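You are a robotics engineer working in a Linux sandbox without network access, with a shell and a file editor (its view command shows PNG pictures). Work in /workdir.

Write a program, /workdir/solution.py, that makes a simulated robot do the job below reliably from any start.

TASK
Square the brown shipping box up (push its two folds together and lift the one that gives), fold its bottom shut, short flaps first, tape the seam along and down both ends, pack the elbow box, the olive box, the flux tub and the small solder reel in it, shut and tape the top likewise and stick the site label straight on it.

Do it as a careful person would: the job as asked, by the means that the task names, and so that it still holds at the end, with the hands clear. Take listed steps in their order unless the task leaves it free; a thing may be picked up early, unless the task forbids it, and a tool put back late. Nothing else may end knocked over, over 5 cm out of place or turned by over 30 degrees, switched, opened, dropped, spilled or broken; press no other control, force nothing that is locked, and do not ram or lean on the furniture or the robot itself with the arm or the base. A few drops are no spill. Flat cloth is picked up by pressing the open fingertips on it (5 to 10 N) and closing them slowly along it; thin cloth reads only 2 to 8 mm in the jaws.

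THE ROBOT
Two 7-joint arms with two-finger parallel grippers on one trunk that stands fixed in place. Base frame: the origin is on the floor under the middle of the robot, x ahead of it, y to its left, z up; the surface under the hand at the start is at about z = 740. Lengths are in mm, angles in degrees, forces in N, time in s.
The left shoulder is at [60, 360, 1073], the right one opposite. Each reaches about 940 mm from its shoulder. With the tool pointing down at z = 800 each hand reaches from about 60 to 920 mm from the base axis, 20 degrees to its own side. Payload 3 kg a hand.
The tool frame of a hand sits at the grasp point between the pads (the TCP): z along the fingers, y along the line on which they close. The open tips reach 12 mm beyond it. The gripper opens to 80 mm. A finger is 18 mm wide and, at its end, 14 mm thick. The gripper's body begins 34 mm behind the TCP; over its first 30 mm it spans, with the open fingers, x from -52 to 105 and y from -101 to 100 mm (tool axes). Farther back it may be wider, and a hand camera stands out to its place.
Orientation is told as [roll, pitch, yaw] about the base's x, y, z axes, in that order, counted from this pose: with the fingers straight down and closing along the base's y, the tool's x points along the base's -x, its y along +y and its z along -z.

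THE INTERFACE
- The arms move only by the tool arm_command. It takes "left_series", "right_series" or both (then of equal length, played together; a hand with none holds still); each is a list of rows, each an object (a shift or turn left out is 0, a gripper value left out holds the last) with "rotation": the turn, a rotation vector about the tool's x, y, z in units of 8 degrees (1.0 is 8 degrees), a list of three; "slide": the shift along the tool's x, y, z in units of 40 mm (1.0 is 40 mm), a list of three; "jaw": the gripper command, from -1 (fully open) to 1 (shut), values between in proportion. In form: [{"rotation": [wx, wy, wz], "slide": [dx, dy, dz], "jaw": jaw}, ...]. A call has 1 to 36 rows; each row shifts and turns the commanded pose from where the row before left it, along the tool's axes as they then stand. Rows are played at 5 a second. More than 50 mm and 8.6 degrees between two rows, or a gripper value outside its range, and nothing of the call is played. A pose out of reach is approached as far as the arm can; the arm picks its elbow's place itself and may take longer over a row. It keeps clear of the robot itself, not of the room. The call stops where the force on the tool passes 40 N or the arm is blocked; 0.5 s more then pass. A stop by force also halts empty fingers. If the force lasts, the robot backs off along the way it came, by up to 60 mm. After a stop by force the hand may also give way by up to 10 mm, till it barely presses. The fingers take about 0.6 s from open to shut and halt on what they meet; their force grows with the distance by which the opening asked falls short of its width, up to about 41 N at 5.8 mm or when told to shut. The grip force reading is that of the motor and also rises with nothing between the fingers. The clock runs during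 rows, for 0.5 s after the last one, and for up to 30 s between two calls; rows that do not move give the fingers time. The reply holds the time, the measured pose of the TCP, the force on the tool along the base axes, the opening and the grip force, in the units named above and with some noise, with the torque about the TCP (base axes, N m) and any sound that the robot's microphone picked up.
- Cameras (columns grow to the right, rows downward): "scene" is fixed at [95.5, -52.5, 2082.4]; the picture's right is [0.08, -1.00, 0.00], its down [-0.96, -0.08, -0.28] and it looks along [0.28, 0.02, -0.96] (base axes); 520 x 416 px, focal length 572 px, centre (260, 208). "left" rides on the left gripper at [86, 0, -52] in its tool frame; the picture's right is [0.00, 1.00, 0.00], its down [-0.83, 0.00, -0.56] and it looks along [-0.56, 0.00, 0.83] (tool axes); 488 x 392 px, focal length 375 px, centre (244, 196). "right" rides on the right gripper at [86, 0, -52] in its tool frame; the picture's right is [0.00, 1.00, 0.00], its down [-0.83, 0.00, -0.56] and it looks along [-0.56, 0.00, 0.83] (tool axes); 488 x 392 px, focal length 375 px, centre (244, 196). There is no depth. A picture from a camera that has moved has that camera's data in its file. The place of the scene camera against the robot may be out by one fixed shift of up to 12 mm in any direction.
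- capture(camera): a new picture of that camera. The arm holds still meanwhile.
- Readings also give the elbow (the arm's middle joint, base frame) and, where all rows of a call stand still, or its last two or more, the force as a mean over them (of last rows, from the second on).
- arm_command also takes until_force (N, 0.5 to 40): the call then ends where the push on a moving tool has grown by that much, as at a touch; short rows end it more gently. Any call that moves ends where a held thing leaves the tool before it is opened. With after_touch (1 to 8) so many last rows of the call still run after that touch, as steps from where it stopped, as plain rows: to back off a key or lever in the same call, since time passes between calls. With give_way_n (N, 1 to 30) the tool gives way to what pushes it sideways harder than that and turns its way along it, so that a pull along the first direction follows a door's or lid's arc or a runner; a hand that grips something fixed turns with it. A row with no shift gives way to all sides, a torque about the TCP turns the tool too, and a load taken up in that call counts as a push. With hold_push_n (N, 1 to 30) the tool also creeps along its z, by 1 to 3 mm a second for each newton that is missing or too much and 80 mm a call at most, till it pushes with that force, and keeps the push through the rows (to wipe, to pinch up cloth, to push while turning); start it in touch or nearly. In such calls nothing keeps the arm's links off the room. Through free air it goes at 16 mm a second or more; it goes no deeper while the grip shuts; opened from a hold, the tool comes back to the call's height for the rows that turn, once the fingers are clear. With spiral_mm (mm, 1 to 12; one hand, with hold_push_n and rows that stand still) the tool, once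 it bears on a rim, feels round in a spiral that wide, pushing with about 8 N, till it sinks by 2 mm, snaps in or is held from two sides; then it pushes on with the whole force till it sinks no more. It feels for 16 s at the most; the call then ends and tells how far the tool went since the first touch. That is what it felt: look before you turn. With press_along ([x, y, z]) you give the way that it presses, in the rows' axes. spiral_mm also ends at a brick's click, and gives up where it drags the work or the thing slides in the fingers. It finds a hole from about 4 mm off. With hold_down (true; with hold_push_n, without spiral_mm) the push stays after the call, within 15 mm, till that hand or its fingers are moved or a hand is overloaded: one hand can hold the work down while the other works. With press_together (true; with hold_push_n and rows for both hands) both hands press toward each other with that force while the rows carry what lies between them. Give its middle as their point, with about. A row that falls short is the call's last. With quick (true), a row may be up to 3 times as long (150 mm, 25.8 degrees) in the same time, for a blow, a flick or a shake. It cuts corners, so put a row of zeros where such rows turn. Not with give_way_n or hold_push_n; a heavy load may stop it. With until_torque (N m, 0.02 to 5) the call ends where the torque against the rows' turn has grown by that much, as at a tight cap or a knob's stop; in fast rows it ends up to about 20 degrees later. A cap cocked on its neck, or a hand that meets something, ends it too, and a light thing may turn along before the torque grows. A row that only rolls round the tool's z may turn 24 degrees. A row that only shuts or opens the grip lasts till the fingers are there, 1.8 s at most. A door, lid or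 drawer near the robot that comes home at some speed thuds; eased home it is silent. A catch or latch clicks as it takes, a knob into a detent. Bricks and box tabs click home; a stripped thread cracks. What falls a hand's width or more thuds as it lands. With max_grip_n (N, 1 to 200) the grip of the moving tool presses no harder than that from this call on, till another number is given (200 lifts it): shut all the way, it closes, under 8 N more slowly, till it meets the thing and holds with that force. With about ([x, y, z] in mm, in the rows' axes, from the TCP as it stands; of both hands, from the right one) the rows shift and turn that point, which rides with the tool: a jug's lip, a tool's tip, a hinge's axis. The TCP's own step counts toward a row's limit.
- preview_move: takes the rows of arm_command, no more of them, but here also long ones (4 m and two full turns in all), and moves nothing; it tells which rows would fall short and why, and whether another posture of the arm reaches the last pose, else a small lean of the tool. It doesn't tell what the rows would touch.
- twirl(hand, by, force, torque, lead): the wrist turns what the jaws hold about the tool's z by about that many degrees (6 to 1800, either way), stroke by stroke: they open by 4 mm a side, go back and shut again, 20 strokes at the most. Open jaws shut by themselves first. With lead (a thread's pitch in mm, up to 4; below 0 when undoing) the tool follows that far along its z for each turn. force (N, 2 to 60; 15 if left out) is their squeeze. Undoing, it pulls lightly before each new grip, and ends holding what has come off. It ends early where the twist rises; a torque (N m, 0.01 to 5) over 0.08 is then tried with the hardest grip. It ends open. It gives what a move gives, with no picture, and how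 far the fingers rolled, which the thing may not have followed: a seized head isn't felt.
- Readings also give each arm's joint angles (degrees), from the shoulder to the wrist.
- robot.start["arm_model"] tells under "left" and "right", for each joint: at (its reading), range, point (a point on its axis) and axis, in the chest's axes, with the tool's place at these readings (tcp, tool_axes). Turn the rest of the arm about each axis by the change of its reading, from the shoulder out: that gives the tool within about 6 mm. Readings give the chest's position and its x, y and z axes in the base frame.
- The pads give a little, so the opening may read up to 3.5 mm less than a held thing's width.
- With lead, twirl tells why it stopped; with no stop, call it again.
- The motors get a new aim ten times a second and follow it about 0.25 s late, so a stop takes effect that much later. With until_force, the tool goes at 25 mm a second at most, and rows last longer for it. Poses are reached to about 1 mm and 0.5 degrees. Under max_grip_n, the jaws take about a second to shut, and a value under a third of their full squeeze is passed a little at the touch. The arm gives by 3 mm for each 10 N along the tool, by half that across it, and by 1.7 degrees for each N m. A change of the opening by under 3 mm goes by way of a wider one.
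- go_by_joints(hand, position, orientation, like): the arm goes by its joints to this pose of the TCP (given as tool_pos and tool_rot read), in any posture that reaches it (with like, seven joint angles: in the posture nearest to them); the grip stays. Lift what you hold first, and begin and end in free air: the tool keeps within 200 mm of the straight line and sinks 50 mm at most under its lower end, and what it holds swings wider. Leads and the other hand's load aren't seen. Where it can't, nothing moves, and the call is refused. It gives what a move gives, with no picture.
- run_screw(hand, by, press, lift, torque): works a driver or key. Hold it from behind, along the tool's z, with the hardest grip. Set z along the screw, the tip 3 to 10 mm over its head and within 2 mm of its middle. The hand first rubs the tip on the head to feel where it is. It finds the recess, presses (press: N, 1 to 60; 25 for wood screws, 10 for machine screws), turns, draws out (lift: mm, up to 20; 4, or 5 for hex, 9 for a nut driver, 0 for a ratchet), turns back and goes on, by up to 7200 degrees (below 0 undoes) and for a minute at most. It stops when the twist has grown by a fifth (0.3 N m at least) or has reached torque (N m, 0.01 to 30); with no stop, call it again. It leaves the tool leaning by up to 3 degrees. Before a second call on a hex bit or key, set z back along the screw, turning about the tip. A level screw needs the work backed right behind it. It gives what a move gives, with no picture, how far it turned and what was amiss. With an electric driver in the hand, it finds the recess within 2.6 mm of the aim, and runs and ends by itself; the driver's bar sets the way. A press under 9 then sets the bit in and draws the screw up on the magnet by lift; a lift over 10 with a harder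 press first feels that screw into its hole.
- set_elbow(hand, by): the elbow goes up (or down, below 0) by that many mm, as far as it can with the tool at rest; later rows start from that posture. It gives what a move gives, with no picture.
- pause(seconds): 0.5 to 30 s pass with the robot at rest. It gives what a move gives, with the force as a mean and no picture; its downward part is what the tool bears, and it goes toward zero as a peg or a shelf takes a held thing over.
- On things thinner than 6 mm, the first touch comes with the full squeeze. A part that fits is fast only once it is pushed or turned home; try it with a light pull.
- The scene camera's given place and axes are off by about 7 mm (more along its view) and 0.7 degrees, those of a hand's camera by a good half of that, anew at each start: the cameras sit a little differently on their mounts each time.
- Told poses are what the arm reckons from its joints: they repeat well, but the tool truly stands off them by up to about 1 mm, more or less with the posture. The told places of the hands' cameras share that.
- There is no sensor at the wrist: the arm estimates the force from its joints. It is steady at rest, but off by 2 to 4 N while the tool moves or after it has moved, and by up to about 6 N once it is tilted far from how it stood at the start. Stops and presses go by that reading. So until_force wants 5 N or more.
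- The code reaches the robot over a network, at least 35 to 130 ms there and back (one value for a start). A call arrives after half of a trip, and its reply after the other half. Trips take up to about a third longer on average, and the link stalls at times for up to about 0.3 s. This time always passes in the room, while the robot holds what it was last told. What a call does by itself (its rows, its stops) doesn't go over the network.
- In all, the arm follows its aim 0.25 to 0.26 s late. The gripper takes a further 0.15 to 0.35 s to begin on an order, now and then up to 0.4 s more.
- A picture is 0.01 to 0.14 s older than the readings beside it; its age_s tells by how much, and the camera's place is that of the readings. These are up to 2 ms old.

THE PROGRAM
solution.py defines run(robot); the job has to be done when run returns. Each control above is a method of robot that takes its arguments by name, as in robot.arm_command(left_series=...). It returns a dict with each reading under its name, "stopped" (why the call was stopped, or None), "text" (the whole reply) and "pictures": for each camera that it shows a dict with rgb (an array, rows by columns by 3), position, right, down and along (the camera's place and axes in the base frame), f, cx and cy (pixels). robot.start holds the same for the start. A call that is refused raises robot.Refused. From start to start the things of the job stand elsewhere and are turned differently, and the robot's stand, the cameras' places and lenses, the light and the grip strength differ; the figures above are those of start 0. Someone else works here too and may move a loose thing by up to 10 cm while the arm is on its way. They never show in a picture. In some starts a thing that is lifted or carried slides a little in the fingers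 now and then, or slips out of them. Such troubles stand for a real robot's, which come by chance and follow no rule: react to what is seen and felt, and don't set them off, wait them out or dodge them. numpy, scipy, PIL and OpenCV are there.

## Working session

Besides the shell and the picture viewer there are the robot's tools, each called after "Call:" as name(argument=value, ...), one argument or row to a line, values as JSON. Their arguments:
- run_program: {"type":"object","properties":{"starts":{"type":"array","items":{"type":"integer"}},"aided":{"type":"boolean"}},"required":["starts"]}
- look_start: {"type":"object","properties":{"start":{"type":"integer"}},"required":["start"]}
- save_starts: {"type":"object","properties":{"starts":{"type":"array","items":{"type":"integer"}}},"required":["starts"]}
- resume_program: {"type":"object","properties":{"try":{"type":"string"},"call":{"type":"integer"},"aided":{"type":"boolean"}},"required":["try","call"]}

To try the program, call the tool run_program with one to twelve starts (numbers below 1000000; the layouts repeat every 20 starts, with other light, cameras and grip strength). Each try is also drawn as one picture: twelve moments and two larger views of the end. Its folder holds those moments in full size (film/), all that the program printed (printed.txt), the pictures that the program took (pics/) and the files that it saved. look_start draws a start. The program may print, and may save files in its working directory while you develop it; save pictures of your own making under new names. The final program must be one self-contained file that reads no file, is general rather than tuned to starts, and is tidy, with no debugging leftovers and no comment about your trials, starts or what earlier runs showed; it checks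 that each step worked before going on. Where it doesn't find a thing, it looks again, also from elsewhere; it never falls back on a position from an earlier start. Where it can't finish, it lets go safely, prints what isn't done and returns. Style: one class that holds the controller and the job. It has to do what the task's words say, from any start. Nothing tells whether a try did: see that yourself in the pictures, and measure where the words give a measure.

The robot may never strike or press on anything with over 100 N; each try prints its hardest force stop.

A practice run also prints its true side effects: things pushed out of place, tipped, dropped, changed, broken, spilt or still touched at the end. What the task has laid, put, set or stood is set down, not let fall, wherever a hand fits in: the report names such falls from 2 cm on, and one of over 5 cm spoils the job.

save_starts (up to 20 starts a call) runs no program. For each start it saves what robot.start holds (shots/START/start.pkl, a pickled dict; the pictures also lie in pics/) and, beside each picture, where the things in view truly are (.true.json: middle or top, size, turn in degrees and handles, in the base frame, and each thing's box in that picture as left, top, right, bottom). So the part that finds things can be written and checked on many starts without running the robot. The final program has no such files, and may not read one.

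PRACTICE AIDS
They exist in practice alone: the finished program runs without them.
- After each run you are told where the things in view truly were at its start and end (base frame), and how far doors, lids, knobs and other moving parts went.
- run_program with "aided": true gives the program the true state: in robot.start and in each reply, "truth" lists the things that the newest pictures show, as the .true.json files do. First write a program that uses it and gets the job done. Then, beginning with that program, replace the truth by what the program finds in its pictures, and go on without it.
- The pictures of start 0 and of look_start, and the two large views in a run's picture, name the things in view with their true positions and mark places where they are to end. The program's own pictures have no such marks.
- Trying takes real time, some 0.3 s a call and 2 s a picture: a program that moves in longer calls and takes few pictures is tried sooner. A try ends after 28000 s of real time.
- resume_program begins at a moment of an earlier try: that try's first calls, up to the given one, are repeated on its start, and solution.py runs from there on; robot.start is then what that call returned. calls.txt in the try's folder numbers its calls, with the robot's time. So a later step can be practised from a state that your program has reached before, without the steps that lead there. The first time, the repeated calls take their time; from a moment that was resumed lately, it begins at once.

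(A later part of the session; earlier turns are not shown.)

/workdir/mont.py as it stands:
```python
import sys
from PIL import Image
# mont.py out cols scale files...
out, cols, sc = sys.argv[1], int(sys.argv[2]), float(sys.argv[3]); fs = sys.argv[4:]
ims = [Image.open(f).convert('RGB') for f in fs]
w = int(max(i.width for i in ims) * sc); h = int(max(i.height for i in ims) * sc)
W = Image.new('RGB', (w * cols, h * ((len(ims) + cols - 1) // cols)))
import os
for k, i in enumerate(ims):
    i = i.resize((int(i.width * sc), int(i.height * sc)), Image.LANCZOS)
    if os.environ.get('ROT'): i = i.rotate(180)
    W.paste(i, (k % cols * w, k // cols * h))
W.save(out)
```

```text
truly, parts that move: brown shipping box back top flap turns from 90 (shut) to 0 (open) degrees: 0 at the start, -0.6 to 1.8 on the way, 1 at the end; brown shipping box back wall turns from 90 (shut) to 0 (open) degrees: 178 at the start, 49.3 to 178 on the way, 89.3 at the end; brown shipping box front top flap turns from 90 (shut) to 0 (open) degrees: 0 at the start, 0 to 3.6 on the way, 1.2 at the end; brown shipping box left top flap turns from 90 (shut) to 0 (open) degrees: 0 at the start, 0 to 0 on the way, 0 at the end; brown shipping box left wall turns from 90 (shut) to 0 (open) degrees: 2 at the start, 2 to 130.7 on the way, 90.7 at the end; brown shipping box back bottom flap turns from 90 (shut) to 0 (open) degrees: 0 at the start, 0 to 90.3 on the way, 90.2 at the end; brown shipping box front bottom flap turns from 90 (shut) to 0 (open) degrees: 0 at the start, 0 to 90.3 on the way, 90.3 at the end; brown shipping box left bottom flap turns from 90 (shut) to 0 (open) degrees: 0 at the start, 0 to 147.9 on the way, 90.3 at the end
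DONE drop 133 arm_command:1795 ['roll', 'roll', 'move'] [461.7, -325.8, 1200.3]
TROUBLE [133] what was held slipped out of the fingers tape_bottom:1418 tape:1411 run_tape:1341 end_tape:1309
TROUBLE [204] a pose was out of reach tape_bottom:1418 tape:1411 run_tape:1341 end_tape:1310
DONE

start 103: the program ran to its end; ended at 546 s after 234 calls; force stops 0; side effects: none; picture: runs/146_start103/film.png
truly, at the start (base frame, mm): elbow box middle [404.0, 86.0, 764.0], turned 96.0 degrees; brown shipping box inside top [401.0, -185.0, 828.0], turned -74.0 degrees; olive box middle [484.0, 192.0, 760.0], turned 96.0 degrees; flux tub middle [394.0, 186.0, 764.0], turned 96.0 degrees; small solder reel middle [494.0, 91.0, 759.0], turned 96.0 degrees; site label middle [663.0, 139.0, 815.0], turned -66.0 degrees; brown shipping box back top flap middle [580.0, -311.0, 752.0], turned to 0.0 degrees (shut 90.0, open 0.0); brown shipping box back wall middle [490.0, -337.0, 752.0], turned to 178.0 degrees (shut 90.0, open 0.0); brown shipping box right wall middle [499.0, -371.0, 745.0], turned to 2.0 degrees (shut 90.0, open 0.0); order tray middle [444.0, 136.0, 746.0], turned 96.0 degrees; brown shipping box front top flap middle [535.0, -148.0, 742.0], turned to 0.0 degrees (shut 90.0, open 0.0); shipping box leaflet middle [870.0, -298.0, 873.0], turned -103.0 degrees; brown shipping box left top flap middle [521.0, -115.0, 749.0], turned to 0.0 degrees (shut 90.0, open 0.0); brown shipping box back bottom flap middle [399.0, -362.0, 752.0], turned to 0.0 degrees (shut 90.0, open 0.0); label feeder middle [686.0, 149.0, 777.0], turned -66.0 degrees; brown shipping box right bottom flap middle [413.0, -395.0, 745.0], turned to -0.0 degrees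 (shut 90.0, open 0.0)
truly, at the end (base frame, mm): brown shipping box middle [403.0, -155.0, 876.0], turned -94.0 degrees; elbow box middle [404.0, 86.0, 764.0], turned 96.0 degrees; brown shipping box inside top [489.0, -161.0, 921.0], turned -94.0 degrees; olive box middle [484.0, 192.0, 760.0], turned 96.0 degrees; flux tub middle [394.0, 186.0, 764.0], turned 96.0 degrees; site label middle [663.0, 139.0, 815.0], turned -66.0 degrees; brown shipping box right bottom flap middle [483.0, -237.0, 923.0], turned to 90.0 degrees (shut 90.0, open 0.0); brown shipping box right wall middle [481.0, -280.0, 876.0], turned to 91.3 degrees (shut 90.0, open 0.0); red tape gun middle [483.0, -567.0, 769.0], turned -23.0 degrees; brown shipping box front bottom flap middle [446.0, -158.0, 927.0], turned to 90.3 degrees (shut 90.0, open 0.0); brown shipping box back bottom flap middle [533.0, -160.0, 927.0], turned to 90.2 degrees (shut 90.0, open 0.0); brown shipping box right top flap middle [481.0, -280.0, 787.0], turned to -0.0 degrees (shut 90.0, open 0.0); brown shipping box left wall middle [498.0, -37.0, 876.0], turned to 91.3 degrees (shut 90.0, open 0.0); order tray middle [444.0, 136.0, 746.0], turned 96.0 degrees; brown shipping box left bottom flap middle [496.0, -80.0, 923.0], turned to 90.1 degrees (shut 90.0, open 0.0)
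truly, parts that move: brown shipping box back top flap turns from 90 (shut) to 0 (open) degrees: 0 at the start, -0.7 to 2.1 on the way, 1.5 at the end; brown shipping box back wall turns from 90 (shut) to 0 (open) degrees: 178 at the start, 49.3 to 178 on the way, 88.7 at the end; brown shipping box right wall turns from 90 (shut) to 0 (open) degrees: 2 at the start, 2 to 130.7 on the way, 91.3 at the end; brown shipping box front top flap turns from 90 (shut) to 0 (open) degrees: 0 at the start, 0 to 4 on the way, 1 at the end; brown shipping box left top flap turns from 90 (shut) to 0 (open) degrees: 0 at the start, 0 to 0 on the way, 0 at the end; brown shipping box back bottom flap turns from 90 (shut) to 0 (open) degrees: 0 at the start, 0 to 90.3 on the way, 90.2 at the end; brown shipping box right bottom flap turns from 90 (shut) to 0 (open) degrees: -0 at the start, -0 to 148.4 on the way, 90 at the end; brown shipping box right top flap turns from 90 (shut) to 0 (open) degrees: -0 at the start, -0 to -0 on the way, -0 at the end
DONE drop 129 arm_command:1795 ['roll', 'roll', 'move'] [461.1, -514.7, 1071.3]
TROUBLE [129] what was held slipped out of the fingers tape_bottom:1418 tape:1411 run_tape:1341 end_tape:1310
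DONE

start 104: the program ran to its end; ended at 483 s after 209 calls; force stops 0; side effects: none; picture: runs/146_start104/film.png
truly, at the start (base frame, mm): brown shipping box middle [688.0, -158.0, 742.0], turned -66.0 degrees; elbow box middle [593.0, 217.0, 764.0], turned -87.0 degrees; brown shipping box inside top [647.0, -177.0, 828.0], turned -66.0 degrees; olive box middle [508.0, 116.0, 760.0], turned -87.0 degrees; flux tub middle [598.0, 117.0, 764.0], turned -87.0 degrees; small solder reel middle [503.0, 217.0, 759.0], turned -87.0 degrees; site label middle [760.0, 102.0, 815.0], turned -109.0 degrees; brown shipping box left bottom flap middle [591.0, -163.0, 749.0], turned to 0.0 degrees (shut 90.0, open 0.0); brown shipping box front bottom flap middle [602.0, -197.0, 742.0], turned to 0.0 degrees (shut 90.0, open 0.0); brown shipping box left wall middle [673.0, -126.0, 749.0], turned to 2.0 degrees (shut 90.0, open 0.0); order tray middle [550.0, 170.0, 746.0], turned -87.0 degrees; brown shipping box back bottom flap middle [672.0, -352.0, 752.0], turned to 0.0 degrees (shut 90.0, open 0.0); brown shipping box left top flap middle [755.0, -89.0, 749.0], turned to 0.0 degrees (shut 90.0, open 0.0); brown shipping box back wall middle [757.0, -313.0, 752.0], turned to 178.0 degrees (shut 90.0, open 0.0); brown shipping box front top flap middle [773.0, -120.0, 742.0], turned to 0.0 degrees (shut 90.0, open 0.0); brown shipping box back top flap middle [843.0, -275.0, 752.0], turned to 0.0 degrees (shut 90.0, open 0.0)
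truly, at the end (base frame, mm): brown shipping box middle [430.0, -155.0, 876.0], turned -95.0 degrees; elbow box middle [593.0, 217.0, 764.0], turned -87.0 degrees; brown shipping box inside top [517.0, -162.0, 921.0], turned -95.0 degrees; olive box middle [508.0, 116.0, 760.0], turned -87.0 degrees; flux tub middle [598.0, 117.0, 764.0], turned -87.0 degrees; small solder reel middle [503.0, 217.0, 759.0], turned -87.0 degrees; site label middle [760.0, 102.0, 815.0], turned -109.0 degrees; brown shipping box right bottom flap middle [509.0, -238.0, 923.0], turned to 90.3 degrees (shut 90.0, open 0.0); brown shipping box right wall middle [507.0, -281.0, 876.0], turned to 91.5 degrees (shut 90.0, open 0.0); brown shipping box front bottom flap middle [473.0, -159.0, 927.0], turned to 90.3 degrees (shut 90.0, open 0.0); brown shipping box back bottom flap middle [561.0, -161.0, 927.0], turned to 90.2 degrees (shut 90.0, open 0.0); brown shipping box right top flap middle [507.0, -281.0, 787.0], turned to -0.0 degrees (shut 90.0, open 0.0); red tape gun middle [614.0, -611.0, 769.0], turned 5.0 degrees; order tray middle [550.0, 170.0, 746.0], turned -87.0 degrees; brown shipping box left wall middle [527.0, -39.0, 876.0], turned to 91.5 degrees (shut 90.0, open 0.0); brown shipping box left bottom flap middle [525.0, -82.0, 923.0], turned to 90.1 degrees (shut 90.0, open 0.0)
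truly, parts that move: brown shipping box left bottom flap turns from 90 (shut) to 0 (open) degrees: 0 at the start, 0 to 148.3 on the way, 90.1 at the end; brown shipping box front bottom flap turns from 90 (shut) to 0 (open) degrees: 0 at the start, 0 to 90.3 on the way, 90.3 at the end; brown shipping box left wall turns from 90 (shut) to 0 (open) degrees: 2 at the start, 2 to 130.1 on the way, 91.5 at the end; brown shipping box back bottom flap turns from 90 (shut) to 0 (open) degrees: 0 at the start, 0 to 90.3 on the way, 90.2 at the end; brown shipping box left top flap turns from 90 (shut) to 0 (open) degrees: 0 at the start, 0 to 0 on the way, 0 at the end; brown shipping box back wall turns from 90 (shut) to 0 (open) degrees: 178 at the start, 49.9 to 178 on the way, 88.5 at the end; brown shipping box front top flap turns from 90 (shut) to 0 (open) degrees: 0 at the start, 0 to 3.9 on the way, 1.5 at the end; brown shipping box back top flap turns from 90 (shut) to 0 (open) degrees: 0 at the start, -1.1 to 1.2 on the way, 0.9 at the end
DONE drop 138 arm_command:1795 ['roll', 'roll', 'move'] [487.4, -502.4, 1116.6]
TROUBLE [138] what was held slipped out of the fingers tape_bottom:1418 tape:1411 run_tape:1341 end_tape:1317
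DONE

start 105: the program ran to its end; ended at 409 s after 169 calls; force stops 0; side effects: none; picture: runs/146_start105/film.png
truly, at the start (base frame, mm): elbow box middle [335.0, 120.0, 764.0], turned 68.0 degrees; brown shipping box inside top [389.0, -219.0, 828.0], turned -83.0 degrees; olive box middle [455.0, 177.0, 760.0], turned 68.0 degrees; flux tub middle [373.0, 213.0, 764.0], turned 68.0 degrees; small solder reel middle [417.0, 82.0, 759.0], turned 68.0 degrees; site label middle [597.0, 27.0, 815.0], turned -69.0 degrees; brown shipping box back wall middle [453.0, -383.0, 752.0], turned to 178.0 degrees (shut 90.0, open 0.0); brown shipping box back top flap middle [546.0, -372.0, 752.0], turned to 0.0 degrees (shut 90.0, open 0.0); brown shipping box front top flap middle [526.0, -203.0, 742.0], turned to 0.0 degrees (shut 90.0, open 0.0); brown shipping box left wall middle [429.0, -179.0, 749.0], turned to 2.0 degrees (shut 90.0, open 0.0); brown shipping box left top flap middle [518.0, -168.0, 749.0], turned to 0.0 degrees (shut 90.0, open 0.0); brown shipping box back bottom flap middle [360.0, -394.0, 752.0], turned to 0.0 degrees (shut 90.0, open 0.0); brown shipping box front bottom flap middle [340.0, -225.0, 742.0], turned to 0.0 degrees (shut 90.0, open 0.0); brown shipping box left bottom flap middle [339.0, -190.0, 749.0], turned to 0.0 degrees (shut 90.0, open 0.0); order tray middle [394.0, 145.0, 746.0], turned 68.0 degrees; label feeder middle [621.0, 36.0, 777.0], turned -69.0 degrees
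truly, at the end (base frame, mm): brown shipping box middle [400.0, -171.0, 876.0], turned -94.0 degrees; elbow box middle [335.0, 120.0, 764.0], turned 68.0 degrees; brown shipping box inside top [487.0, -177.0, 921.0], turned -94.0 degrees; olive box middle [455.0, 177.0, 760.0], turned 68.0 degrees; flux tub middle [373.0, 213.0, 764.0], turned 68.0 degrees; small solder reel middle [417.0, 82.0, 759.0], turned 68.0 degrees; site label middle [597.0, 27.0, 815.0], turned -69.0 degrees; brown shipping box right bottom flap middle [481.0, -253.0, 922.0], turned to 91.1 degrees (shut 90.0, open 0.0); brown shipping box right wall middle [479.0, -296.0, 876.0], turned to 91.6 degrees (shut 90.0, open 0.0); brown shipping box front bottom flap middle [444.0, -174.0, 927.0], turned to 90.3 degrees (shut 90.0, open 0.0); brown shipping box back bottom flap middle [531.0, -175.0, 927.0], turned to 90.1 degrees (shut 90.0, open 0.0); red tape gun middle [448.0, -636.0, 769.0], turned -25.0 degrees; brown shipping box right top flap middle [479.0, -295.0, 787.0], turned to 1.5 degrees (shut 90.0, open 0.0); brown shipping box back wall middle [574.0, -178.0, 876.0], turned to 88.4 degrees (shut 90.0, open 0.0); order tray middle [394.0, 145.0, 746.0], turned 68.0 degrees; brown shipping box left wall middle [495.0, -53.0, 876.0], turned to 91.6 degrees (shut 90.0, open 0.0)
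truly, parts that move: brown shipping box back wall turns from 90 (shut) to 0 (open) degrees: 178 at the start, 48.9 to 178 on the way, 88.4 at the end; brown shipping box back top flap turns from 90 (shut) to 0 (open) degrees: 0 at the start, -0.9 to 1.1 on the way, 1.1 at the end; brown shipping box front top flap turns from 90 (shut) to 0 (open) degrees: 0 at the start, 0 to 2.7 on the way, 0.7 at the end; brown shipping box left wall turns from 90 (shut) to 0 (open) degrees: 2 at the start, 2 to 131.1 on the way, 91.6 at the end; brown shipping box left top flap turns from 90 (shut) to 0 (open) degrees: 0 at the start, 0 to 0 on the way, 0 at the end; brown shipping box back bottom flap turns from 90 (shut) to 0 (open) degrees: 0 at the start, 0 to 90.3 on the way, 90.1 at the end; brown shipping box front bottom flap turns from 90 (shut) to 0 (open) degrees: 0 at the start, 0 to 90.3 on the way, 90.3 at the end; brown shipping box left bottom flap turns from 90 (shut) to 0 (open) degrees: 0 at the start, 0 to 148.1 on the way, 90.3 at the end
DONE drop 138 arm_command:1795 ['tape', 'put_gun_back', 'travel'] [485.0, -581.1, 1156.2]
TROUBLE [138] what was held slipped out of the fingers tape_bottom:1418 tape:1412 put_gun_back:1171 travel:360
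DONE

start 106: the program ran to its end; ended at 450 s after 194 calls; force stops 5, the hardest at 49 N; side effects: none; picture: runs/146_start106/film.png
truly, at the start (base frame, mm): elbow box middle [452.0, 174.0, 764.0], turned -82.0 degrees; brown shipping box inside top [455.0, -149.0, 828.0], turned -87.0 degrees; olive box middle [375.0, 67.0, 760.0], turned -82.0 degrees; flux tub middle [465.0, 75.0, 764.0], turned -82.0 degrees; small solder reel middle [362.0, 168.0, 759.0], turned -82.0 degrees; site label middle [598.0, 82.0, 815.0], turned -104.0 degrees; brown shipping box back top flap middle [603.0, -310.0, 752.0], turned to 0.0 degrees (shut 90.0, open 0.0); brown shipping box back wall middle [509.0, -316.0, 752.0], turned to 178.0 degrees (shut 90.0, open 0.0); label feeder middle [623.0, 76.0, 777.0], turned -104.0 degrees; brown shipping box front top flap middle [593.0, -140.0, 742.0], turned to 0.0 degrees (shut 90.0, open 0.0); brown shipping box back bottom flap middle [415.0, -321.0, 752.0], turned to 0.0 degrees (shut 90.0, open 0.0); brown shipping box left top flap middle [587.0, -106.0, 749.0], turned to 0.0 degrees (shut 90.0, open 0.0); shipping box leaflet middle [849.0, -226.0, 873.0], turned -100.0 degrees; brown shipping box left wall middle [497.0, -111.0, 749.0], turned to 2.0 degrees (shut 90.0, open 0.0); red tape gun middle [495.0, -529.0, 769.0], turned 11.0 degrees; brown shipping box front bottom flap middle [405.0, -151.0, 742.0], turned to 0.0 degrees (shut 90.0, open 0.0)
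truly, at the end (base frame, mm): brown shipping box middle [413.0, -159.0, 876.0], turned -95.0 degrees; elbow box middle [452.0, 174.0, 764.0], turned -82.0 degrees; olive box middle [375.0, 67.0, 760.0], turned -82.0 degrees; flux tub middle [465.0, 75.0, 764.0], turned -82.0 degrees; small solder reel middle [362.0, 168.0, 759.0], turned -82.0 degrees; site label middle [598.0, 82.0, 815.0], turned -104.0 degrees; brown shipping box right bottom flap middle [492.0, -242.0, 919.0], turned to 96.0 degrees (shut 90.0, open 0.0); brown shipping box right wall middle [490.0, -285.0, 876.0], turned to 91.6 degrees (shut 90.0, open 0.0); red tape gun middle [487.0, -156.0, 974.0], turned -93.0 degrees; brown shipping box front bottom flap middle [456.0, -163.0, 927.0], turned to 90.5 degrees (shut 90.0, open 0.0); brown shipping box back bottom flap middle [544.0, -165.0, 927.0], turned to 90.4 degrees (shut 90.0, open 0.0); brown shipping box right top flap middle [490.0, -285.0, 787.0], turned to -0.0 degrees (shut 90.0, open 0.0); brown shipping box left wall middle [510.0, -42.0, 876.0], turned to 91.6 degrees (shut 90.0, open 0.0); order tray middle [413.0, 124.0, 746.0], turned -82.0 degrees
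truly, parts that move: brown shipping box back top flap turns from 90 (shut) to 0 (open) degrees: 0 at the start, -0.5 to 3.1 on the way, 2 at the end; brown shipping box back wall turns from 90 (shut) to 0 (open) degrees: 178 at the start, 48.9 to 178 on the way, 88.4 at the end; brown shipping box front top flap turns from 90 (shut) to 0 (open) degrees: 0 at the start, -0.2 to 2.5 on the way, 0.1 at the end; brown shipping box back bottom flap turns from 90 (shut) to 0 (open) degrees: 0 at the start, 0 to 90.4 on the way, 90.4 at the end; brown shipping box left top flap turns from 90 (shut) to 0 (open) degrees: 0 at the start, 0 to 0 on the way, 0 at the end; brown shipping box left wall turns from 90 (shut) to 0 (open) degrees: 2 at the start, 2 to 131.1 on the way, 91.6 at the end; brown shipping box front bottom flap turns from 90 (shut) to 0 (open) degrees: 0 at the start, 0 to 90.5 on the way, 90.5 at the end; brown shipping box right bottom flap turns from 90 (shut) to 0 (open) degrees: -0 at the start, -0 to 150.5 on the way, 96 at the end
DONE drop 127 arm_command:1795 ['roll', 'roll', 'move'] [486.6, -160.3, 1204.1]
TROUBLE [127] what was held slipped out of the fingers tape_bottom:1418 tape:1411 run_tape:1337 tape_seam:1302
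TROUBLE [149] stopped in row 13 (right hand): the force on the tool passed its limit at 40 N (the readings are from after th tape_bottom:1418 tape:1404 recover_gun:1087 drag_gun:1070 slide_gun:1050 travel:363
TROUBLE [159] stopped in row 13 (right hand): the force on the tool passed its limit at 49 N (the readings are from after th tape_bottom:1418 tape:1404 recover_gun:1087 drag_gun:1070 slide_gun:1050 travel:363
TROUBLE [169] stopped in row 13 (right hand): the force on the tool passed its limit at 40 N (the readings are from after th tape_bottom:1418 tape:1404 recover_gun:1087 drag_gun:1070 slide_gun:1050 travel:363
TROUBLE [179] stopped in row 13 (right hand): the force on the tool passed its limit at 40 N (the readings are from after th tape_bottom:1418 tape:1404 recover_gun:1087 drag_gun:1070 slide_gun:1050 travel:363
TROUBLE [189] stopped in row 13 (right hand): the force on the tool passed its limit at 40 N (the readings are from after th tape_bottom:1418 tape:1404 recover_gun:1087 drag_gun:1070 slide_gun:1050 travel:363
GAVE UP tape its bottom

start 107: the program ran to its end; ended at 507 s after 262 calls; force stops 0; side effects: none; picture: runs/146_start107/film.png
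truly, at the start (base frame, mm): elbow box middle [401.0, 276.0, 764.0], turned -23.0 degrees; brown shipping box inside top [419.0, -178.0, 828.0], turned -64.0 degrees; olive box middle [456.0, 155.0, 760.0], turned -23.0 degrees; flux tub middle [493.0, 237.0, 764.0], turned -23.0 degrees; small solder reel middle [362.0, 194.0, 759.0], turned -23.0 degrees; site label middle [638.0, 89.0, 815.0], turned -62.0 degrees; brown shipping box back top flap middle [618.0, -270.0, 752.0], turned to 0.0 degrees (shut 90.0, open 0.0); shipping box leaflet middle [831.0, -236.0, 873.0], turned -83.0 degrees; brown shipping box back wall middle [534.0, -311.0, 752.0], turned to 178.0 degrees (shut 90.0, open 0.0); brown shipping box front top flap middle [544.0, -117.0, 742.0], turned to 0.0 degrees (shut 90.0, open 0.0); brown shipping box left top flap middle [525.0, -87.0, 749.0], turned to 0.0 degrees (shut 90.0, open 0.0); label feeder middle [661.0, 101.0, 777.0], turned -62.0 degrees; brown shipping box back bottom flap middle [449.0, -352.0, 752.0], turned to 0.0 degrees (shut 90.0, open 0.0); brown shipping box left wall middle [444.0, -127.0, 749.0], turned to 2.0 degrees (shut 90.0, open 0.0); brown shipping box front bottom flap middle [375.0, -199.0, 742.0], turned to 0.0 degrees (shut 90.0, open 0.0); order tray middle [425.0, 217.0, 746.0], turned -23.0 degrees
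truly, at the end (base frame, mm): brown shipping box middle [405.0, -153.0, 876.0], turned -95.0 degrees; elbow box middle [401.0, 275.0, 764.0], turned -22.0 degrees; olive box middle [456.0, 155.0, 760.0], turned -23.0 degrees; flux tub middle [493.0, 237.0, 764.0], turned -22.0 degrees; small solder reel middle [362.0, 194.0, 759.0], turned -23.0 degrees; site label middle [638.0, 89.0, 815.0], turned -62.0 degrees; brown shipping box right bottom flap middle [484.0, -236.0, 923.0], turned to 90.0 degrees (shut 90.0, open 0.0); brown shipping box right wall middle [482.0, -279.0, 876.0], turned to 91.5 degrees (shut 90.0, open 0.0); brown shipping box front bottom flap middle [439.0, -156.0, 953.0], turned to 53.4 degrees (shut 90.0, open 0.0); red tape gun middle [636.0, 243.0, 789.0], turned -138.0 degrees; brown shipping box back bottom flap middle [544.0, -160.0, 953.0], turned to 53.4 degrees (shut 90.0, open 0.0); order tray middle [425.0, 217.0, 746.0], turned -23.0 degrees; brown shipping box right top flap middle [482.0, -279.0, 787.0], turned to -0.0 degrees (shut 90.0, open 0.0); brown shipping box left wall middle [501.0, -36.0, 876.0], turned to 91.5 degrees (shut 90.0, open 0.0); brown shipping box left bottom flap middle [499.0, -79.0, 923.0], turned to 90.6 degrees (shut 90.0, open 0.0)
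truly, parts that move: brown shipping box back top flap turns from 90 (shut) to 0 (open) degrees: 0 at the start, -0.4 to 1 on the way, 1 at the end; brown shipping box back wall turns from 90 (shut) to 0 (open) degrees: 178 at the start, 49.3 to 178 on the way, 88.5 at the end; brown shipping box front top flap turns from 90 (shut) to 0 (open) degrees: 0 at the start, 0 to 2.3 on the way, 1.1 at the end; brown shipping box left top flap turns from 90 (shut) to 0 (open) degrees: 0 at the start, -0.9 to 0 on the way, -0.9 at the end; brown shipping box back bottom flap turns from 90 (shut) to 0 (open) degrees: 0 at the start, 0 to 90.3 on the way, 53.4 at the end; brown shipping box left wall turns from 90 (shut) to 0 (open) degrees: 2 at the start, 2 to 130.7 on the way, 91.5 at the end; brown shipping box front bottom flap turns from 90 (shut) to 0 (open) degrees: 0 at the start, 0 to 90.3 on the way, 53.4 at the end; brown shipping box right bottom flap turns from 90 (shut) to 0 (open) degrees: -0 at the start, -0 to 148.5 on the way, 90 at the end
DONE drop 116 arm_command:1795 ['bear_on_wall', 'bear_on_wall', 'move'] [496.6, -6.6, 1172.7]
TROUBLE [116] what was held slipped out of the fingers tape_bottom:1418 tape:1411 run_tape:1332 start_tape:1287 stick_on_wall:1238 bear_on_wall:1763 bear_on_wall:1233
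TROUBLE [149] the tape gun was not found tape_bottom:1418 tape:1404 recover_gun:1075 find_gun:624 find:1737 find:603
TROUBLE [176] the tape gun was not found tape_bottom:1418 tape:1404 recover_gun:1075 find_gun:624 find:1737 find:603
TROUBLE [203] the tape gun was not found tape_bottom:1418 tape:1404 recover_gun:1075 find_gun:624 find:1737 find:603
TROUBLE [230] the tape gun was not found tape_bottom:1418 tape:1404 recover_gun:1075 find_gun:624 find:1737 find:603
TROUBLE [257] the tape gun was not found tape_bottom:1418 tape:1404 recover_gun:1075 find_gun:624 find:1737 find:603
GAVE UP tape its bottom

start 108: the program ran to its end; ended at 566 s after 241 calls; force stops 0; side effects: none; picture: runs/146_start108/film.png
truly, at the start (base frame, mm): elbow box middle [491.0, 230.0, 764.0], turned -85.0 degrees; brown shipping box inside top [433.0, -124.0, 828.0], turned -80.0 degrees; olive box middle [411.0, 125.0, 760.0], turned -85.0 degrees; flux tub middle [501.0, 131.0, 764.0], turned -85.0 degrees; small solder reel middle [401.0, 227.0, 759.0], turned -85.0 degrees; site label middle [628.0, 160.0, 815.0], turned -104.0 degrees; label feeder middle [653.0, 154.0, 777.0], turned -104.0 degrees; order tray middle [451.0, 181.0, 746.0], turned -85.0 degrees; brown shipping box back top flap middle [599.0, -267.0, 752.0], turned to 0.0 degrees (shut 90.0, open 0.0); brown shipping box back wall middle [507.0, -283.0, 752.0], turned to 178.0 degrees (shut 90.0, open 0.0); shipping box leaflet middle [853.0, -142.0, 873.0], turned -90.0 degrees; brown shipping box back bottom flap middle [415.0, -300.0, 752.0], turned to 0.0 degrees (shut 90.0, open 0.0); brown shipping box front top flap middle [570.0, -100.0, 742.0], turned to 0.0 degrees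 (shut 90.0, open 0.0); red tape gun middle [477.0, -483.0, 769.0], turned -26.0 degrees; brown shipping box left top flap middle [560.0, -66.0, 749.0], turned to 0.0 degrees (shut 90.0, open 0.0); brown shipping box left wall middle [471.0, -82.0, 749.0], turned to 2.0 degrees (shut 90.0, open 0.0)
truly, at the end (base frame, mm): brown shipping box middle [402.0, -155.0, 876.0], turned -94.0 degrees; elbow box middle [491.0, 230.0, 764.0], turned -85.0 degrees; brown shipping box inside top [488.0, -161.0, 921.0], turned -94.0 degrees; olive box middle [411.0, 125.0, 760.0], turned -85.0 degrees; flux tub middle [501.0, 131.0, 764.0], turned -85.0 degrees; small solder reel middle [401.0, 227.0, 759.0], turned -85.0 degrees; site label middle [628.0, 160.0, 815.0], turned -104.0 degrees; brown shipping box right bottom flap middle [481.0, -237.0, 923.0], turned to 90.5 degrees (shut 90.0, open 0.0); brown shipping box right wall middle [479.0, -280.0, 876.0], turned to 91.6 degrees (shut 90.0, open 0.0); red tape gun middle [478.0, -540.0, 769.0], turned -26.0 degrees; brown shipping box front bottom flap middle [445.0, -158.0, 927.0], turned to 90.3 degrees (shut 90.0, open 0.0); brown shipping box back bottom flap middle [532.0, -160.0, 927.0], turned to 90.2 degrees (shut 90.0, open 0.0); order tray middle [451.0, 181.0, 746.0], turned -85.0 degrees; brown shipping box right top flap middle [479.0, -280.0, 787.0], turned to -0.0 degrees (shut 90.0, open 0.0); brown shipping box left wall middle [498.0, -37.0, 876.0], turned to 91.6 degrees (shut 90.0, open 0.0); brown shipping box left bottom flap middle [496.0, -81.0, 923.0], turned to 90.5 degrees (shut 90.0, open 0.0)
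truly, parts that move: brown shipping box back top flap turns from 90 (shut) to 0 (open) degrees: 0 at the start, -0.6 to 1.5 on the way, 1.1 at the end; brown shipping box back wall turns from 90 (shut) to 0 (open) degrees: 178 at the start, 49.1 to 178 on the way, 88.4 at the end; brown shipping box back bottom flap turns from 90 (shut) to 0 (open) degrees: 0 at the start, 0 to 90.3 on the way, 90.2 at the end; brown shipping box front top flap turns from 90 (shut) to 0 (open) degrees: 0 at the start, 0 to 2.9 on the way, 0.8 at the end; brown shipping box left top flap turns from 90 (shut) to 0 (open) degrees: 0 at the start, 0 to 0 on the way, 0 at the end; brown shipping box left wall turns from 90 (shut) to 0 (open) degrees: 2 at the start, 2 to 130.9 on the way, 91.6 at the end; brown shipping box right bottom flap turns from 90 (shut) to 0 (open) degrees: -0 at the start, -0 to 149.3 on the way, 90.5 at the end; brown shipping box right wall turns from 90 (shut) to 0 (open) degrees: 2 at the start, 2 to 130.9 on the way, 91.6 at the end
DONE drop 135 arm_command:1795 ['bear_on_wall', 'bear_on_wall', 'move'] [451.6, -579.2, 985.3]
TROUBLE [135] what was held slipped out of the fingers tape_bottom:1418 tape:1411 run_tape:1341 end_tape:1314 stick_on_wall:1238 bear_on_wall:1763 bear_on_wall:1231
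DONE

start 109: the program ran to its end; ended at 418 s after 173 calls; force stops 0; side effects: none; picture: runs/146_start109/film.png
truly, at the start (base frame, mm): elbow box middle [450.0, 225.0, 764.0], turned -90.0 degrees; brown shipping box inside top [400.0, -85.0, 828.0], turned -90.0 degrees; olive box middle [360.0, 128.0, 760.0], turned -90.0 degrees; flux tub middle [450.0, 125.0, 764.0], turned -90.0 degrees; small solder reel middle [360.0, 230.0, 759.0], turned -90.0 degrees; site label middle [589.0, 140.0, 815.0], turned -90.0 degrees; label feeder middle [615.0, 140.0, 777.0], turned -90.0 degrees; brown shipping box left top flap middle [535.0, -50.0, 749.0], turned to 0.0 degrees (shut 90.0, open 0.0); brown shipping box front top flap middle [539.0, -85.0, 742.0], turned to 0.0 degrees (shut 90.0, open 0.0); brown shipping box left wall middle [445.0, -50.0, 749.0], turned to 2.0 degrees (shut 90.0, open 0.0); brown shipping box back top flap middle [539.0, -255.0, 752.0], turned to 0.0 degrees (shut 90.0, open 0.0); brown shipping box back wall middle [445.0, -255.0, 752.0], turned to 178.0 degrees (shut 90.0, open 0.0); order tray middle [405.0, 180.0, 746.0], turned -90.0 degrees; brown shipping box left bottom flap middle [355.0, -50.0, 749.0], turned to 0.0 degrees (shut 90.0, open 0.0); brown shipping box front bottom flap middle [351.0, -85.0, 742.0], turned to 0.0 degrees (shut 90.0, open 0.0); brown shipping box back bottom flap middle [351.0, -255.0, 752.0], turned to 0.0 degrees (shut 90.0, open 0.0)
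truly, at the end (base frame, mm): brown shipping box middle [402.0, -156.0, 876.0], turned -94.0 degrees; brown shipping box inside top [489.0, -161.0, 921.0], turned -94.0 degrees; olive box middle [360.0, 128.0, 760.0], turned -90.0 degrees; flux tub middle [450.0, 125.0, 764.0], turned -90.0 degrees; site label middle [589.0, 140.0, 815.0], turned -90.0 degrees; brown shipping box right bottom flap middle [483.0, -238.0, 922.0], turned to 91.4 degrees (shut 90.0, open 0.0); brown shipping box right wall middle [481.0, -281.0, 876.0], turned to 91.2 degrees (shut 90.0, open 0.0); red tape gun middle [462.0, -522.0, 769.0], turned -1.0 degrees; brown shipping box front bottom flap middle [445.0, -158.0, 927.0], turned to 90.3 degrees (shut 90.0, open 0.0); brown shipping box back bottom flap middle [533.0, -160.0, 927.0], turned to 90.3 degrees (shut 90.0, open 0.0); brown shipping box right top flap middle [481.0, -281.0, 787.0], turned to -0.0 degrees (shut 90.0, open 0.0); order tray middle [405.0, 180.0, 746.0], turned -90.0 degrees; brown shipping box left wall middle [497.0, -38.0, 876.0], turned to 91.2 degrees (shut 90.0, open 0.0); label feeder middle [615.0, 140.0, 777.0], turned -90.0 degrees; brown shipping box left bottom flap middle [495.0, -81.0, 922.0], turned to 91.5 degrees (shut 90.0, open 0.0)
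truly, parts that move: brown shipping box left top flap turns from 90 (shut) to 0 (open) degrees: 0 at the start, 0 to 0 on the way, 0 at the end; brown shipping box front top flap turns from 90 (shut) to 0 (open) degrees: 0 at the start, 0 to 4.4 on the way, 2 at the end; brown shipping box left wall turns from 90 (shut) to 0 (open) degrees: 2 at the start, 2 to 130.9 on the way, 91.2 at the end; brown shipping box back top flap turns from 90 (shut) to 0 (open) degrees: 0 at the start, -0.8 to 1.4 on the way, 1.2 at the end; brown shipping box back wall turns from 90 (shut) to 0 (open) degrees: 178 at the start, 49.1 to 178 on the way, 88.8 at the end; brown shipping box left bottom flap turns from 90 (shut) to 0 (open) degrees: 0 at the start, 0 to 150.9 on the way, 91.5 at the end; brown shipping box front bottom flap turns from 90 (shut) to 0 (open) degrees: 0 at the start, 0 to 90.4 on the way, 90.3 at the end; brown shipping box back bottom flap turns from 90 (shut) to 0 (open) degrees: 0 at the start, 0 to 90.3 on the way, 90.3 at the end
DONE drop 136 arm_command:1795 ['roll', 'roll', 'move'] [466.2, -466.1, 1074.8]
TROUBLE [136] what was held slipped out of the fingers tape_bottom:1418 tape:1411 run_tape:1341 end_tape:1316
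DONE

start 111: the program ran to its end; ended at 553 s after 231 calls; force stops 0; side effects: none; picture: runs/146_start111/film.png
truly, at the start (base frame, mm): elbow box middle [444.0, 267.0, 764.0], turned -168.0 degrees; brown shipping box inside top [425.0, -90.0, 828.0], turned -86.0 degrees; olive box middle [330.0, 334.0, 760.0], turned -168.0 degrees; flux tub middle [346.0, 246.0, 764.0], turned -168.0 degrees; small solder reel middle [429.0, 356.0, 759.0], turned -168.0 degrees; site label middle [614.0, 183.0, 815.0], turned -96.0 degrees; brown shipping box left wall middle [466.0, -51.0, 749.0], turned to 2.0 degrees (shut 90.0, open 0.0); order tray middle [390.0, 301.0, 746.0], turned -168.0 degrees; brown shipping box left top flap middle [556.0, -44.0, 749.0], turned to 0.0 degrees (shut 90.0, open 0.0); brown shipping box front top flap middle [563.0, -79.0, 742.0], turned to 0.0 degrees (shut 90.0, open 0.0); brown shipping box left bottom flap middle [377.0, -58.0, 749.0], turned to 0.0 degrees (shut 90.0, open 0.0); brown shipping box front bottom flap middle [375.0, -93.0, 742.0], turned to 0.0 degrees (shut 90.0, open 0.0); brown shipping box back wall middle [482.0, -255.0, 752.0], turned to 178.0 degrees (shut 90.0, open 0.0); brown shipping box back top flap middle [576.0, -248.0, 752.0], turned to 0.0 degrees (shut 90.0, open 0.0); brown shipping box back bottom flap middle [389.0, -263.0, 752.0], turned to 0.0 degrees (shut 90.0, open 0.0); brown shipping box right wall middle [485.0, -291.0, 745.0], turned to 2.0 degrees (shut 90.0, open 0.0)
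truly, at the end (base frame, mm): brown shipping box middle [401.0, -161.0, 876.0], turned -94.0 degrees; elbow box middle [444.0, 267.0, 764.0], turned -168.0 degrees; brown shipping box inside top [488.0, -167.0, 921.0], turned -94.0 degrees; olive box middle [330.0, 334.0, 760.0], turned -168.0 degrees; small solder reel middle [429.0, 356.0, 759.0], turned -168.0 degrees; site label middle [614.0, 183.0, 815.0], turned -96.0 degrees; brown shipping box right bottom flap middle [482.0, -243.0, 922.0], turned to 91.0 degrees (shut 90.0, open 0.0); brown shipping box right wall middle [480.0, -286.0, 876.0], turned to 91.3 degrees (shut 90.0, open 0.0); red tape gun middle [521.0, -518.0, 769.0], turned 1.0 degrees; brown shipping box front bottom flap middle [445.0, -164.0, 927.0], turned to 90.3 degrees (shut 90.0, open 0.0); brown shipping box back bottom flap middle [532.0, -166.0, 927.0], turned to 90.3 degrees (shut 90.0, open 0.0); order tray middle [390.0, 301.0, 746.0], turned -168.0 degrees; brown shipping box right top flap middle [480.0, -286.0, 787.0], turned to -0.0 degrees (shut 90.0, open 0.0); label feeder middle [639.0, 180.0, 777.0], turned -96.0 degrees; brown shipping box left wall middle [496.0, -43.0, 876.0], turned to 91.3 degrees (shut 90.0, open 0.0); brown shipping box back wall middle [575.0, -169.0, 876.0], turned to 88.7 degrees (shut 90.0, open 0.0)
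truly, parts that move: brown shipping box left wall turns from 90 (shut) to 0 (open) degrees: 2 at the start, 2 to 130.8 on the way, 91.3 at the end; brown shipping box left top flap turns from 90 (shut) to 0 (open) degrees: 0 at the start, 0 to 0 on the way, 0 at the end; brown shipping box front top flap turns from 90 (shut) to 0 (open) degrees: 0 at the start, 0 to 2.4 on the way, 0.5 at the end; brown shipping box left bottom flap turns from 90 (shut) to 0 (open) degrees: 0 at the start, 0 to 148.2 on the way, 90.4 at the end; brown shipping box front bottom flap turns from 90 (shut) to 0 (open) degrees: 0 at the start, 0 to 90.3 on the way, 90.3 at the end; brown shipping box back wall turns from 90 (shut) to 0 (open) degrees: 178 at the start, 49.2 to 178 on the way, 88.7 at the end; brown shipping box back top flap turns from 90 (shut) to 0 (open) degrees: 0 at the start, -0.5 to 1.4 on the way, 0.8 at the end; brown shipping box back bottom flap turns from 90 (shut) to 0 (open) degrees: 0 at the start, 0 to 90.3 on the way, 90.3 at the end
DONE drop 128 arm_command:1795 ['bear_on_wall', 'bear_on_wall', 'move'] [452.2, -587.8, 1007.6]
TROUBLE [128] what was held slipped out of the fingers tape_bottom:1418 tape:1411 run_tape:1341 end_tape:1312 bear_on_wall:1763 bear_on_wall:1231
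DONE

start 112: the program ran to its end; ended at 500 s after 245 calls; force stops 0; side effects: none; picture: runs/146_start112/film.png
truly, at the start (base frame, mm): elbow box middle [516.0, 337.0, 764.0], turned -102.0 degrees; brown shipping box inside top [423.0, -89.0, 828.0], turned -102.0 degrees; olive box middle [408.0, 260.0, 760.0], turned -102.0 degrees; flux tub middle [496.0, 239.0, 764.0], turned -102.0 degrees; small solder reel middle [429.0, 360.0, 759.0], turned -102.0 degrees; site label middle [675.0, 148.0, 815.0], turned -63.0 degrees; brown shipping box left top flap middle [562.0, -82.0, 749.0], turned to 0.0 degrees (shut 90.0, open 0.0); brown shipping box left wall middle [474.0, -64.0, 749.0], turned to 2.0 degrees (shut 90.0, open 0.0); brown shipping box front top flap middle [558.0, -117.0, 742.0], turned to 0.0 degrees (shut 90.0, open 0.0); brown shipping box left bottom flap middle [386.0, -45.0, 749.0], turned to 0.0 degrees (shut 90.0, open 0.0); brown shipping box front bottom flap middle [375.0, -79.0, 742.0], turned to 0.0 degrees (shut 90.0, open 0.0); brown shipping box back top flap middle [523.0, -284.0, 752.0], turned to 0.0 degrees (shut 90.0, open 0.0); brown shipping box back wall middle [431.0, -264.0, 752.0], turned to 178.0 degrees (shut 90.0, open 0.0); order tray middle [463.0, 302.0, 746.0], turned -102.0 degrees; brown shipping box back bottom flap middle [340.0, -245.0, 752.0], turned to 0.0 degrees (shut 90.0, open 0.0); label feeder middle [698.0, 159.0, 777.0], turned -63.0 degrees
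truly, at the end (base frame, mm): brown shipping box middle [402.0, -142.0, 876.0], turned -93.0 degrees; elbow box middle [516.0, 337.0, 764.0], turned -102.0 degrees; flux tub middle [496.0, 239.0, 764.0], turned -102.0 degrees; small solder reel middle [429.0, 360.0, 759.0], turned -102.0 degrees; site label middle [675.0, 148.0, 815.0], turned -63.0 degrees; brown shipping box right bottom flap middle [484.0, -225.0, 923.0], turned to 90.5 degrees (shut 90.0, open 0.0); brown shipping box right wall middle [482.0, -269.0, 876.0], turned to 90.5 degrees (shut 90.0, open 0.0); brown shipping box front bottom flap middle [436.0, -144.0, 954.0], turned to 51.6 degrees (shut 90.0, open 0.0); order tray middle [463.0, 302.0, 746.0], turned -102.0 degrees; brown shipping box back bottom flap middle [541.0, -149.0, 953.0], turned to 52.8 degrees (shut 90.0, open 0.0); brown shipping box left wall middle [496.0, -25.0, 876.0], turned to 90.5 degrees (shut 90.0, open 0.0); brown shipping box right top flap middle [481.0, -269.0, 787.0], turned to -0.1 degrees (shut 90.0, open 0.0); brown shipping box left bottom flap middle [494.0, -68.0, 923.0], turned to 89.8 degrees (shut 90.0, open 0.0)
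truly, parts that move: brown shipping box left top flap turns from 90 (shut) to 0 (open) degrees: 0 at the start, 0 to 0 on the way, 0 at the end; brown shipping box left wall turns from 90 (shut) to 0 (open) degrees: 2 at the start, 2 to 130.7 on the way, 90.5 at the end; brown shipping box front top flap turns from 90 (shut) to 0 (open) degrees: 0 at the start, 0 to 0.7 on the way, 0.6 at the end; brown shipping box left bottom flap turns from 90 (shut) to 0 (open) degrees: 0 at the start, 0 to 148.3 on the way, 89.8 at the end; brown shipping box front bottom flap turns from 90 (shut) to 0 (open) degrees: 0 at the start, 0 to 88.3 on the way, 51.6 at the end; brown shipping box back top flap turns from 90 (shut) to 0 (open) degrees: 0 at the start, 0 to 0.2 on the way, 0.1 at the end; brown shipping box back wall turns from 90 (shut) to 0 (open) degrees: 178 at the start, 49.3 to 178 on the way, 89.5 at the end; brown shipping box back bottom flap turns from 90 (shut) to 0 (open) degrees: 0 at the start, 0 to 89.9 on the way, 52.8 at the end
DONE drop 100 arm_command:1795 ['tape', 'run_tape', 'move'] [491.7, -468.1, 1304.5]
TROUBLE [100] what was held slipped out of the fingers tape_bottom:1418 tape:1411 run_tape:1322
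TROUBLE [132] what was held slipped out of the fingers tape_bottom:1418 tape:1404 recover_gun:1091 put_gun_back:1171 travel:360
TROUBLE [159] the tape gun was not found tape_bottom:1418 tape:1404 recover_gun:1075 find_gun:624 find:1737 find:603
TROUBLE [186] the tape gun was not found tape_bottom:1418 tape:1404 recover_gun:1075 find_gun:624 find:1737 find:603
TROUBLE [213] the tape gun was not found tape_bottom:1418 tape:1404 recover_gun:1075 find_gun:624 find:1737 find:603
TROUBLE [240] the tape gun was not found tape_bottom:1418 tape:1404 recover_gun:1075 find_gun:624 find:1737 find:603
GAVE UP tape its bottom
```

```bash
cd /workdir; python3 mont.py v/m.png 3 0.8 runs/146_start106/film/11_* runs/146_start107/film/11_* runs/146_start112/film/11_*; sed -n '/drop 100/,/159/p' runs/146_start112/log.txt | cut -c1-170 | head -20;  sed -n '/drop 127/,/149/p' runs/146_start106/log.txt | cut -c1-170 | head; grep -h -B1 'TROUBLE.*slipped' runs/1[0-3]?_*/log.txt runs/14[03]*/log.txt | grep -o 'STOP.*\|TROUBLE.*' | grep -v STOP | grep 'tape' | sed 's/.*fingers//; s/:[0-9]*//g' | sort | uniq -c | sort -rn
```

```text
DONE drop 100 arm_command:1795 ['tape', 'run_tape', 'move'] [491.7, -468.1, 1304.5]
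[100 run_tape:1322] STOP stopped (right hand): the held thing left the tool [ 449.8  300.  1150.3] [ 491.7 -468.1 1304.5]
TROUBLE [100] what was held slipped out of the fingers tape_bottom:1418 tape:1411 run_tape:1322
[103 swing:1732] swing left [-45. -42.  42. 135.  27.  81. -16.] [  3. -30.   4. 137.   2.  73.   6.]
[105 swing:1732] swing right [ 12. -30. -27. 133. -14.  74.  -8.] [ -7. -27. -11. 134.  -5.  72. -15.]
[107] found box [ 491.6 -143.3   -3.2] 0
[111] found tape gun [ 642.6 -466.2  271.5] 1
[113 slide_gun:1051] STOP stopped in row 9 (right hand): touch [ 449.5  300.1 1150.4] [ 635.4 -521.7  812.4]
[117] found tape gun [ 643.8 -540.9  271.6] 1
[126] found tape gun [ 500.2 -524.9    2. ] 1
[132 travel:360] heard: thud
[132 travel:360] STOP stopped in row 23 (right hand): the held thing left the tool; the commanded pose is now the measured one [ 449.6  300.2 1150.3] [ 567.1 -531.1 1099.
TROUBLE [132] what was held slipped out of the fingers tape_bottom:1418 tape:1404 recover_gun:1091 put_gun_back:1171 travel:360
[135 swing:1732] swing left [  3. -30.   4. 137.   3.  73.   6.] [  3. -30.   4. 137.   3.  73.   6.]
[137 swing:1732] swing right [-52. -30.  27. 133.  14.  74. -32.] [ -8. -27. -10. 134.  -5.  72. -15.]
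[139] found box [ 491.2 -142.4   -3.4] 0
TROUBLE [159] the tape gun was not found tape_bottom:1418 tape:1404 recover_gun:1075 find_gun:624 find:1737 find:603
DONE drop 127 arm_command:1795 ['roll', 'roll', 'move'] [486.6, -160.3, 1204.1]
[127 tape_seam:1302] STOP stopped (right hand): the held thing left the tool [ 369.1 -149.9  961.8] [ 486.6 -160.3 1204.1]
      5  tape_bottom tape take_gun tip_gun_up
      2  tape_top tape take_gun
      1  tape_top tape run_tape travel
      1  tape_top tape run_tape
      1  tape_top tape put_gun_back travel
      1  tape_bottom tape_bottom tape put_gun_back
      1  tape_bottom tape take_gun
      1  tape_bottom tape run_tape travel
      1  tape_bottom tape run_tape end_tape
      1  tape_bottom tape run_tape
      1  tape_bottom tape put_gun_back travel
```

View /workdir/v/m.png

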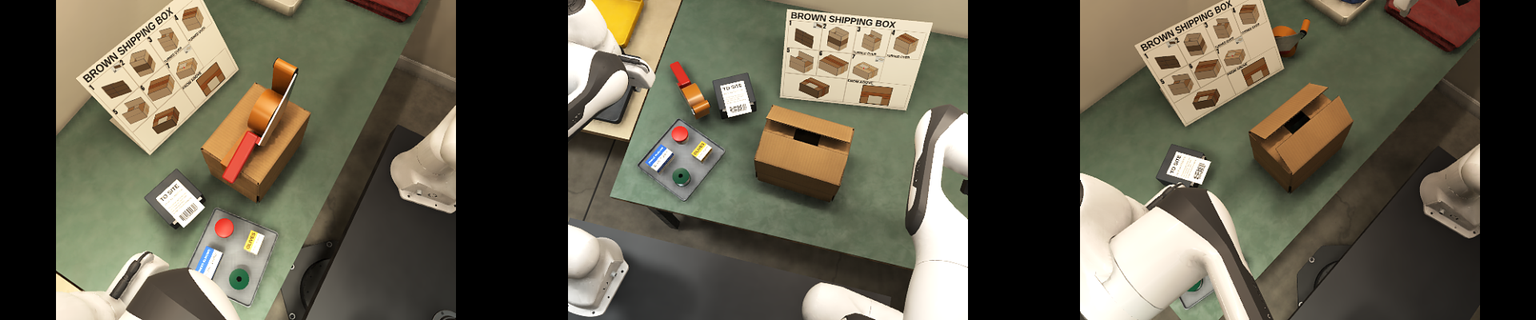

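```bash
cd /workdir; grep 'found\|STOP' runs/146_start106/log.txt | tail -14 | cut -c1-60,150-260; ls runs/146_start106/pics | grep png | tail -22 | tr '\n' ' '; grep -A12 'DONE drop' runs/146_start102/log.txt | head -0; grep -B6 'TROUBLE .204' runs/146_start102/log.txt | cut -c1-330
```

```text
[148] found tape gun [530.7 -96.8 306.5] 4
[149 travel:360] STOP stopped in row 13 (right hand): the fo151. ] [ 539.  -108.6  957.1]
[156] found box [ 490.4 -160.6   -5.5] 1
[158] found tape gun [ 522.4 -107.   298.4] 4
[159 travel:360] STOP stopped in row 13 (right hand): the fo149.9] [ 529.9 -119.6  956.1]
[166] found box [ 492.3 -160.5   -5.5] 1
[168] found tape gun [ 526.  -102.8  299.6] 4
[169 travel:360] STOP stopped in row 13 (right hand): the fo149.9] [ 531.2 -116.   951.1]
[176] found box [ 495.1 -163.4   -5.4] 1
[178] found tape gun [ 527.8 -109.   298.4] 4
[179 travel:360] STOP stopped in row 13 (right hand): the fo149.9] [ 533.9 -123.2  955.8]
[186] found box [ 498.1 -162.1   -5. ] 1
[188] found tape gun [ 530.3 -105.6  300.3] 4
[189 travel:360] STOP stopped in row 13 (right hand): the fo149.9] [ 537.  -118.7  951.2]
072_right.png 089_right.png 091_right.png 112_right.png 114_right.png 116_right.png 120_right.png 129_right.png 139_right.png 171_right.png 173_right.png 176_right.png 178_right.png 180_right.png 189_right.png 191_right.png 200_right.png 202_right.png 211_right.png 213_right.png 222_right.png 224_right.png [199 tape_seam:1302] roller [ 60.   7. -15.] [55.  12.8  2. ] 21.9 [1.5 1.1 7.2] [-1.2 -2.4 -1.2] rip, rip, rip, rip
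[200 tape_seam:1304] roller [115.4   6.  -18. ] [108.8  12.    1.3] 22.2 [2.8 2.9 4.1] [-2.  -1.9 -1.1] rip, rip
[203 end_tape:1309] roller [142.1  11.  -18. ] [144.9   9.9  -0. ] 22.2 [ 1.   2.3 -3.8] [-1.3 -1.3  9.7] 
[204 end_tape:1310] right hand out of reach, approached as far as the arm can: row 8 (row 8: joint 3, 7 at its end (1 is at the shoulder); short by 5.0 mm and 1.0 degrees)
[204 end_tape:1310] LIMIT right [ 136.6   27.6 -163.6  131.8   39.8   86.5 -208.8]
[204 end_tape:1310] [497 -74 943] [  85   23  -46  120   66   44 -102] [ 134  191 1343] [ 463 -417 1178] [ 137   28 -164  132   40   86 -209] [  20 -291 1390]
TROUBLE [204] a pose was out of reach tape_bottom:1418 tape:1411 run_tape:1341 end_tape:1310
```

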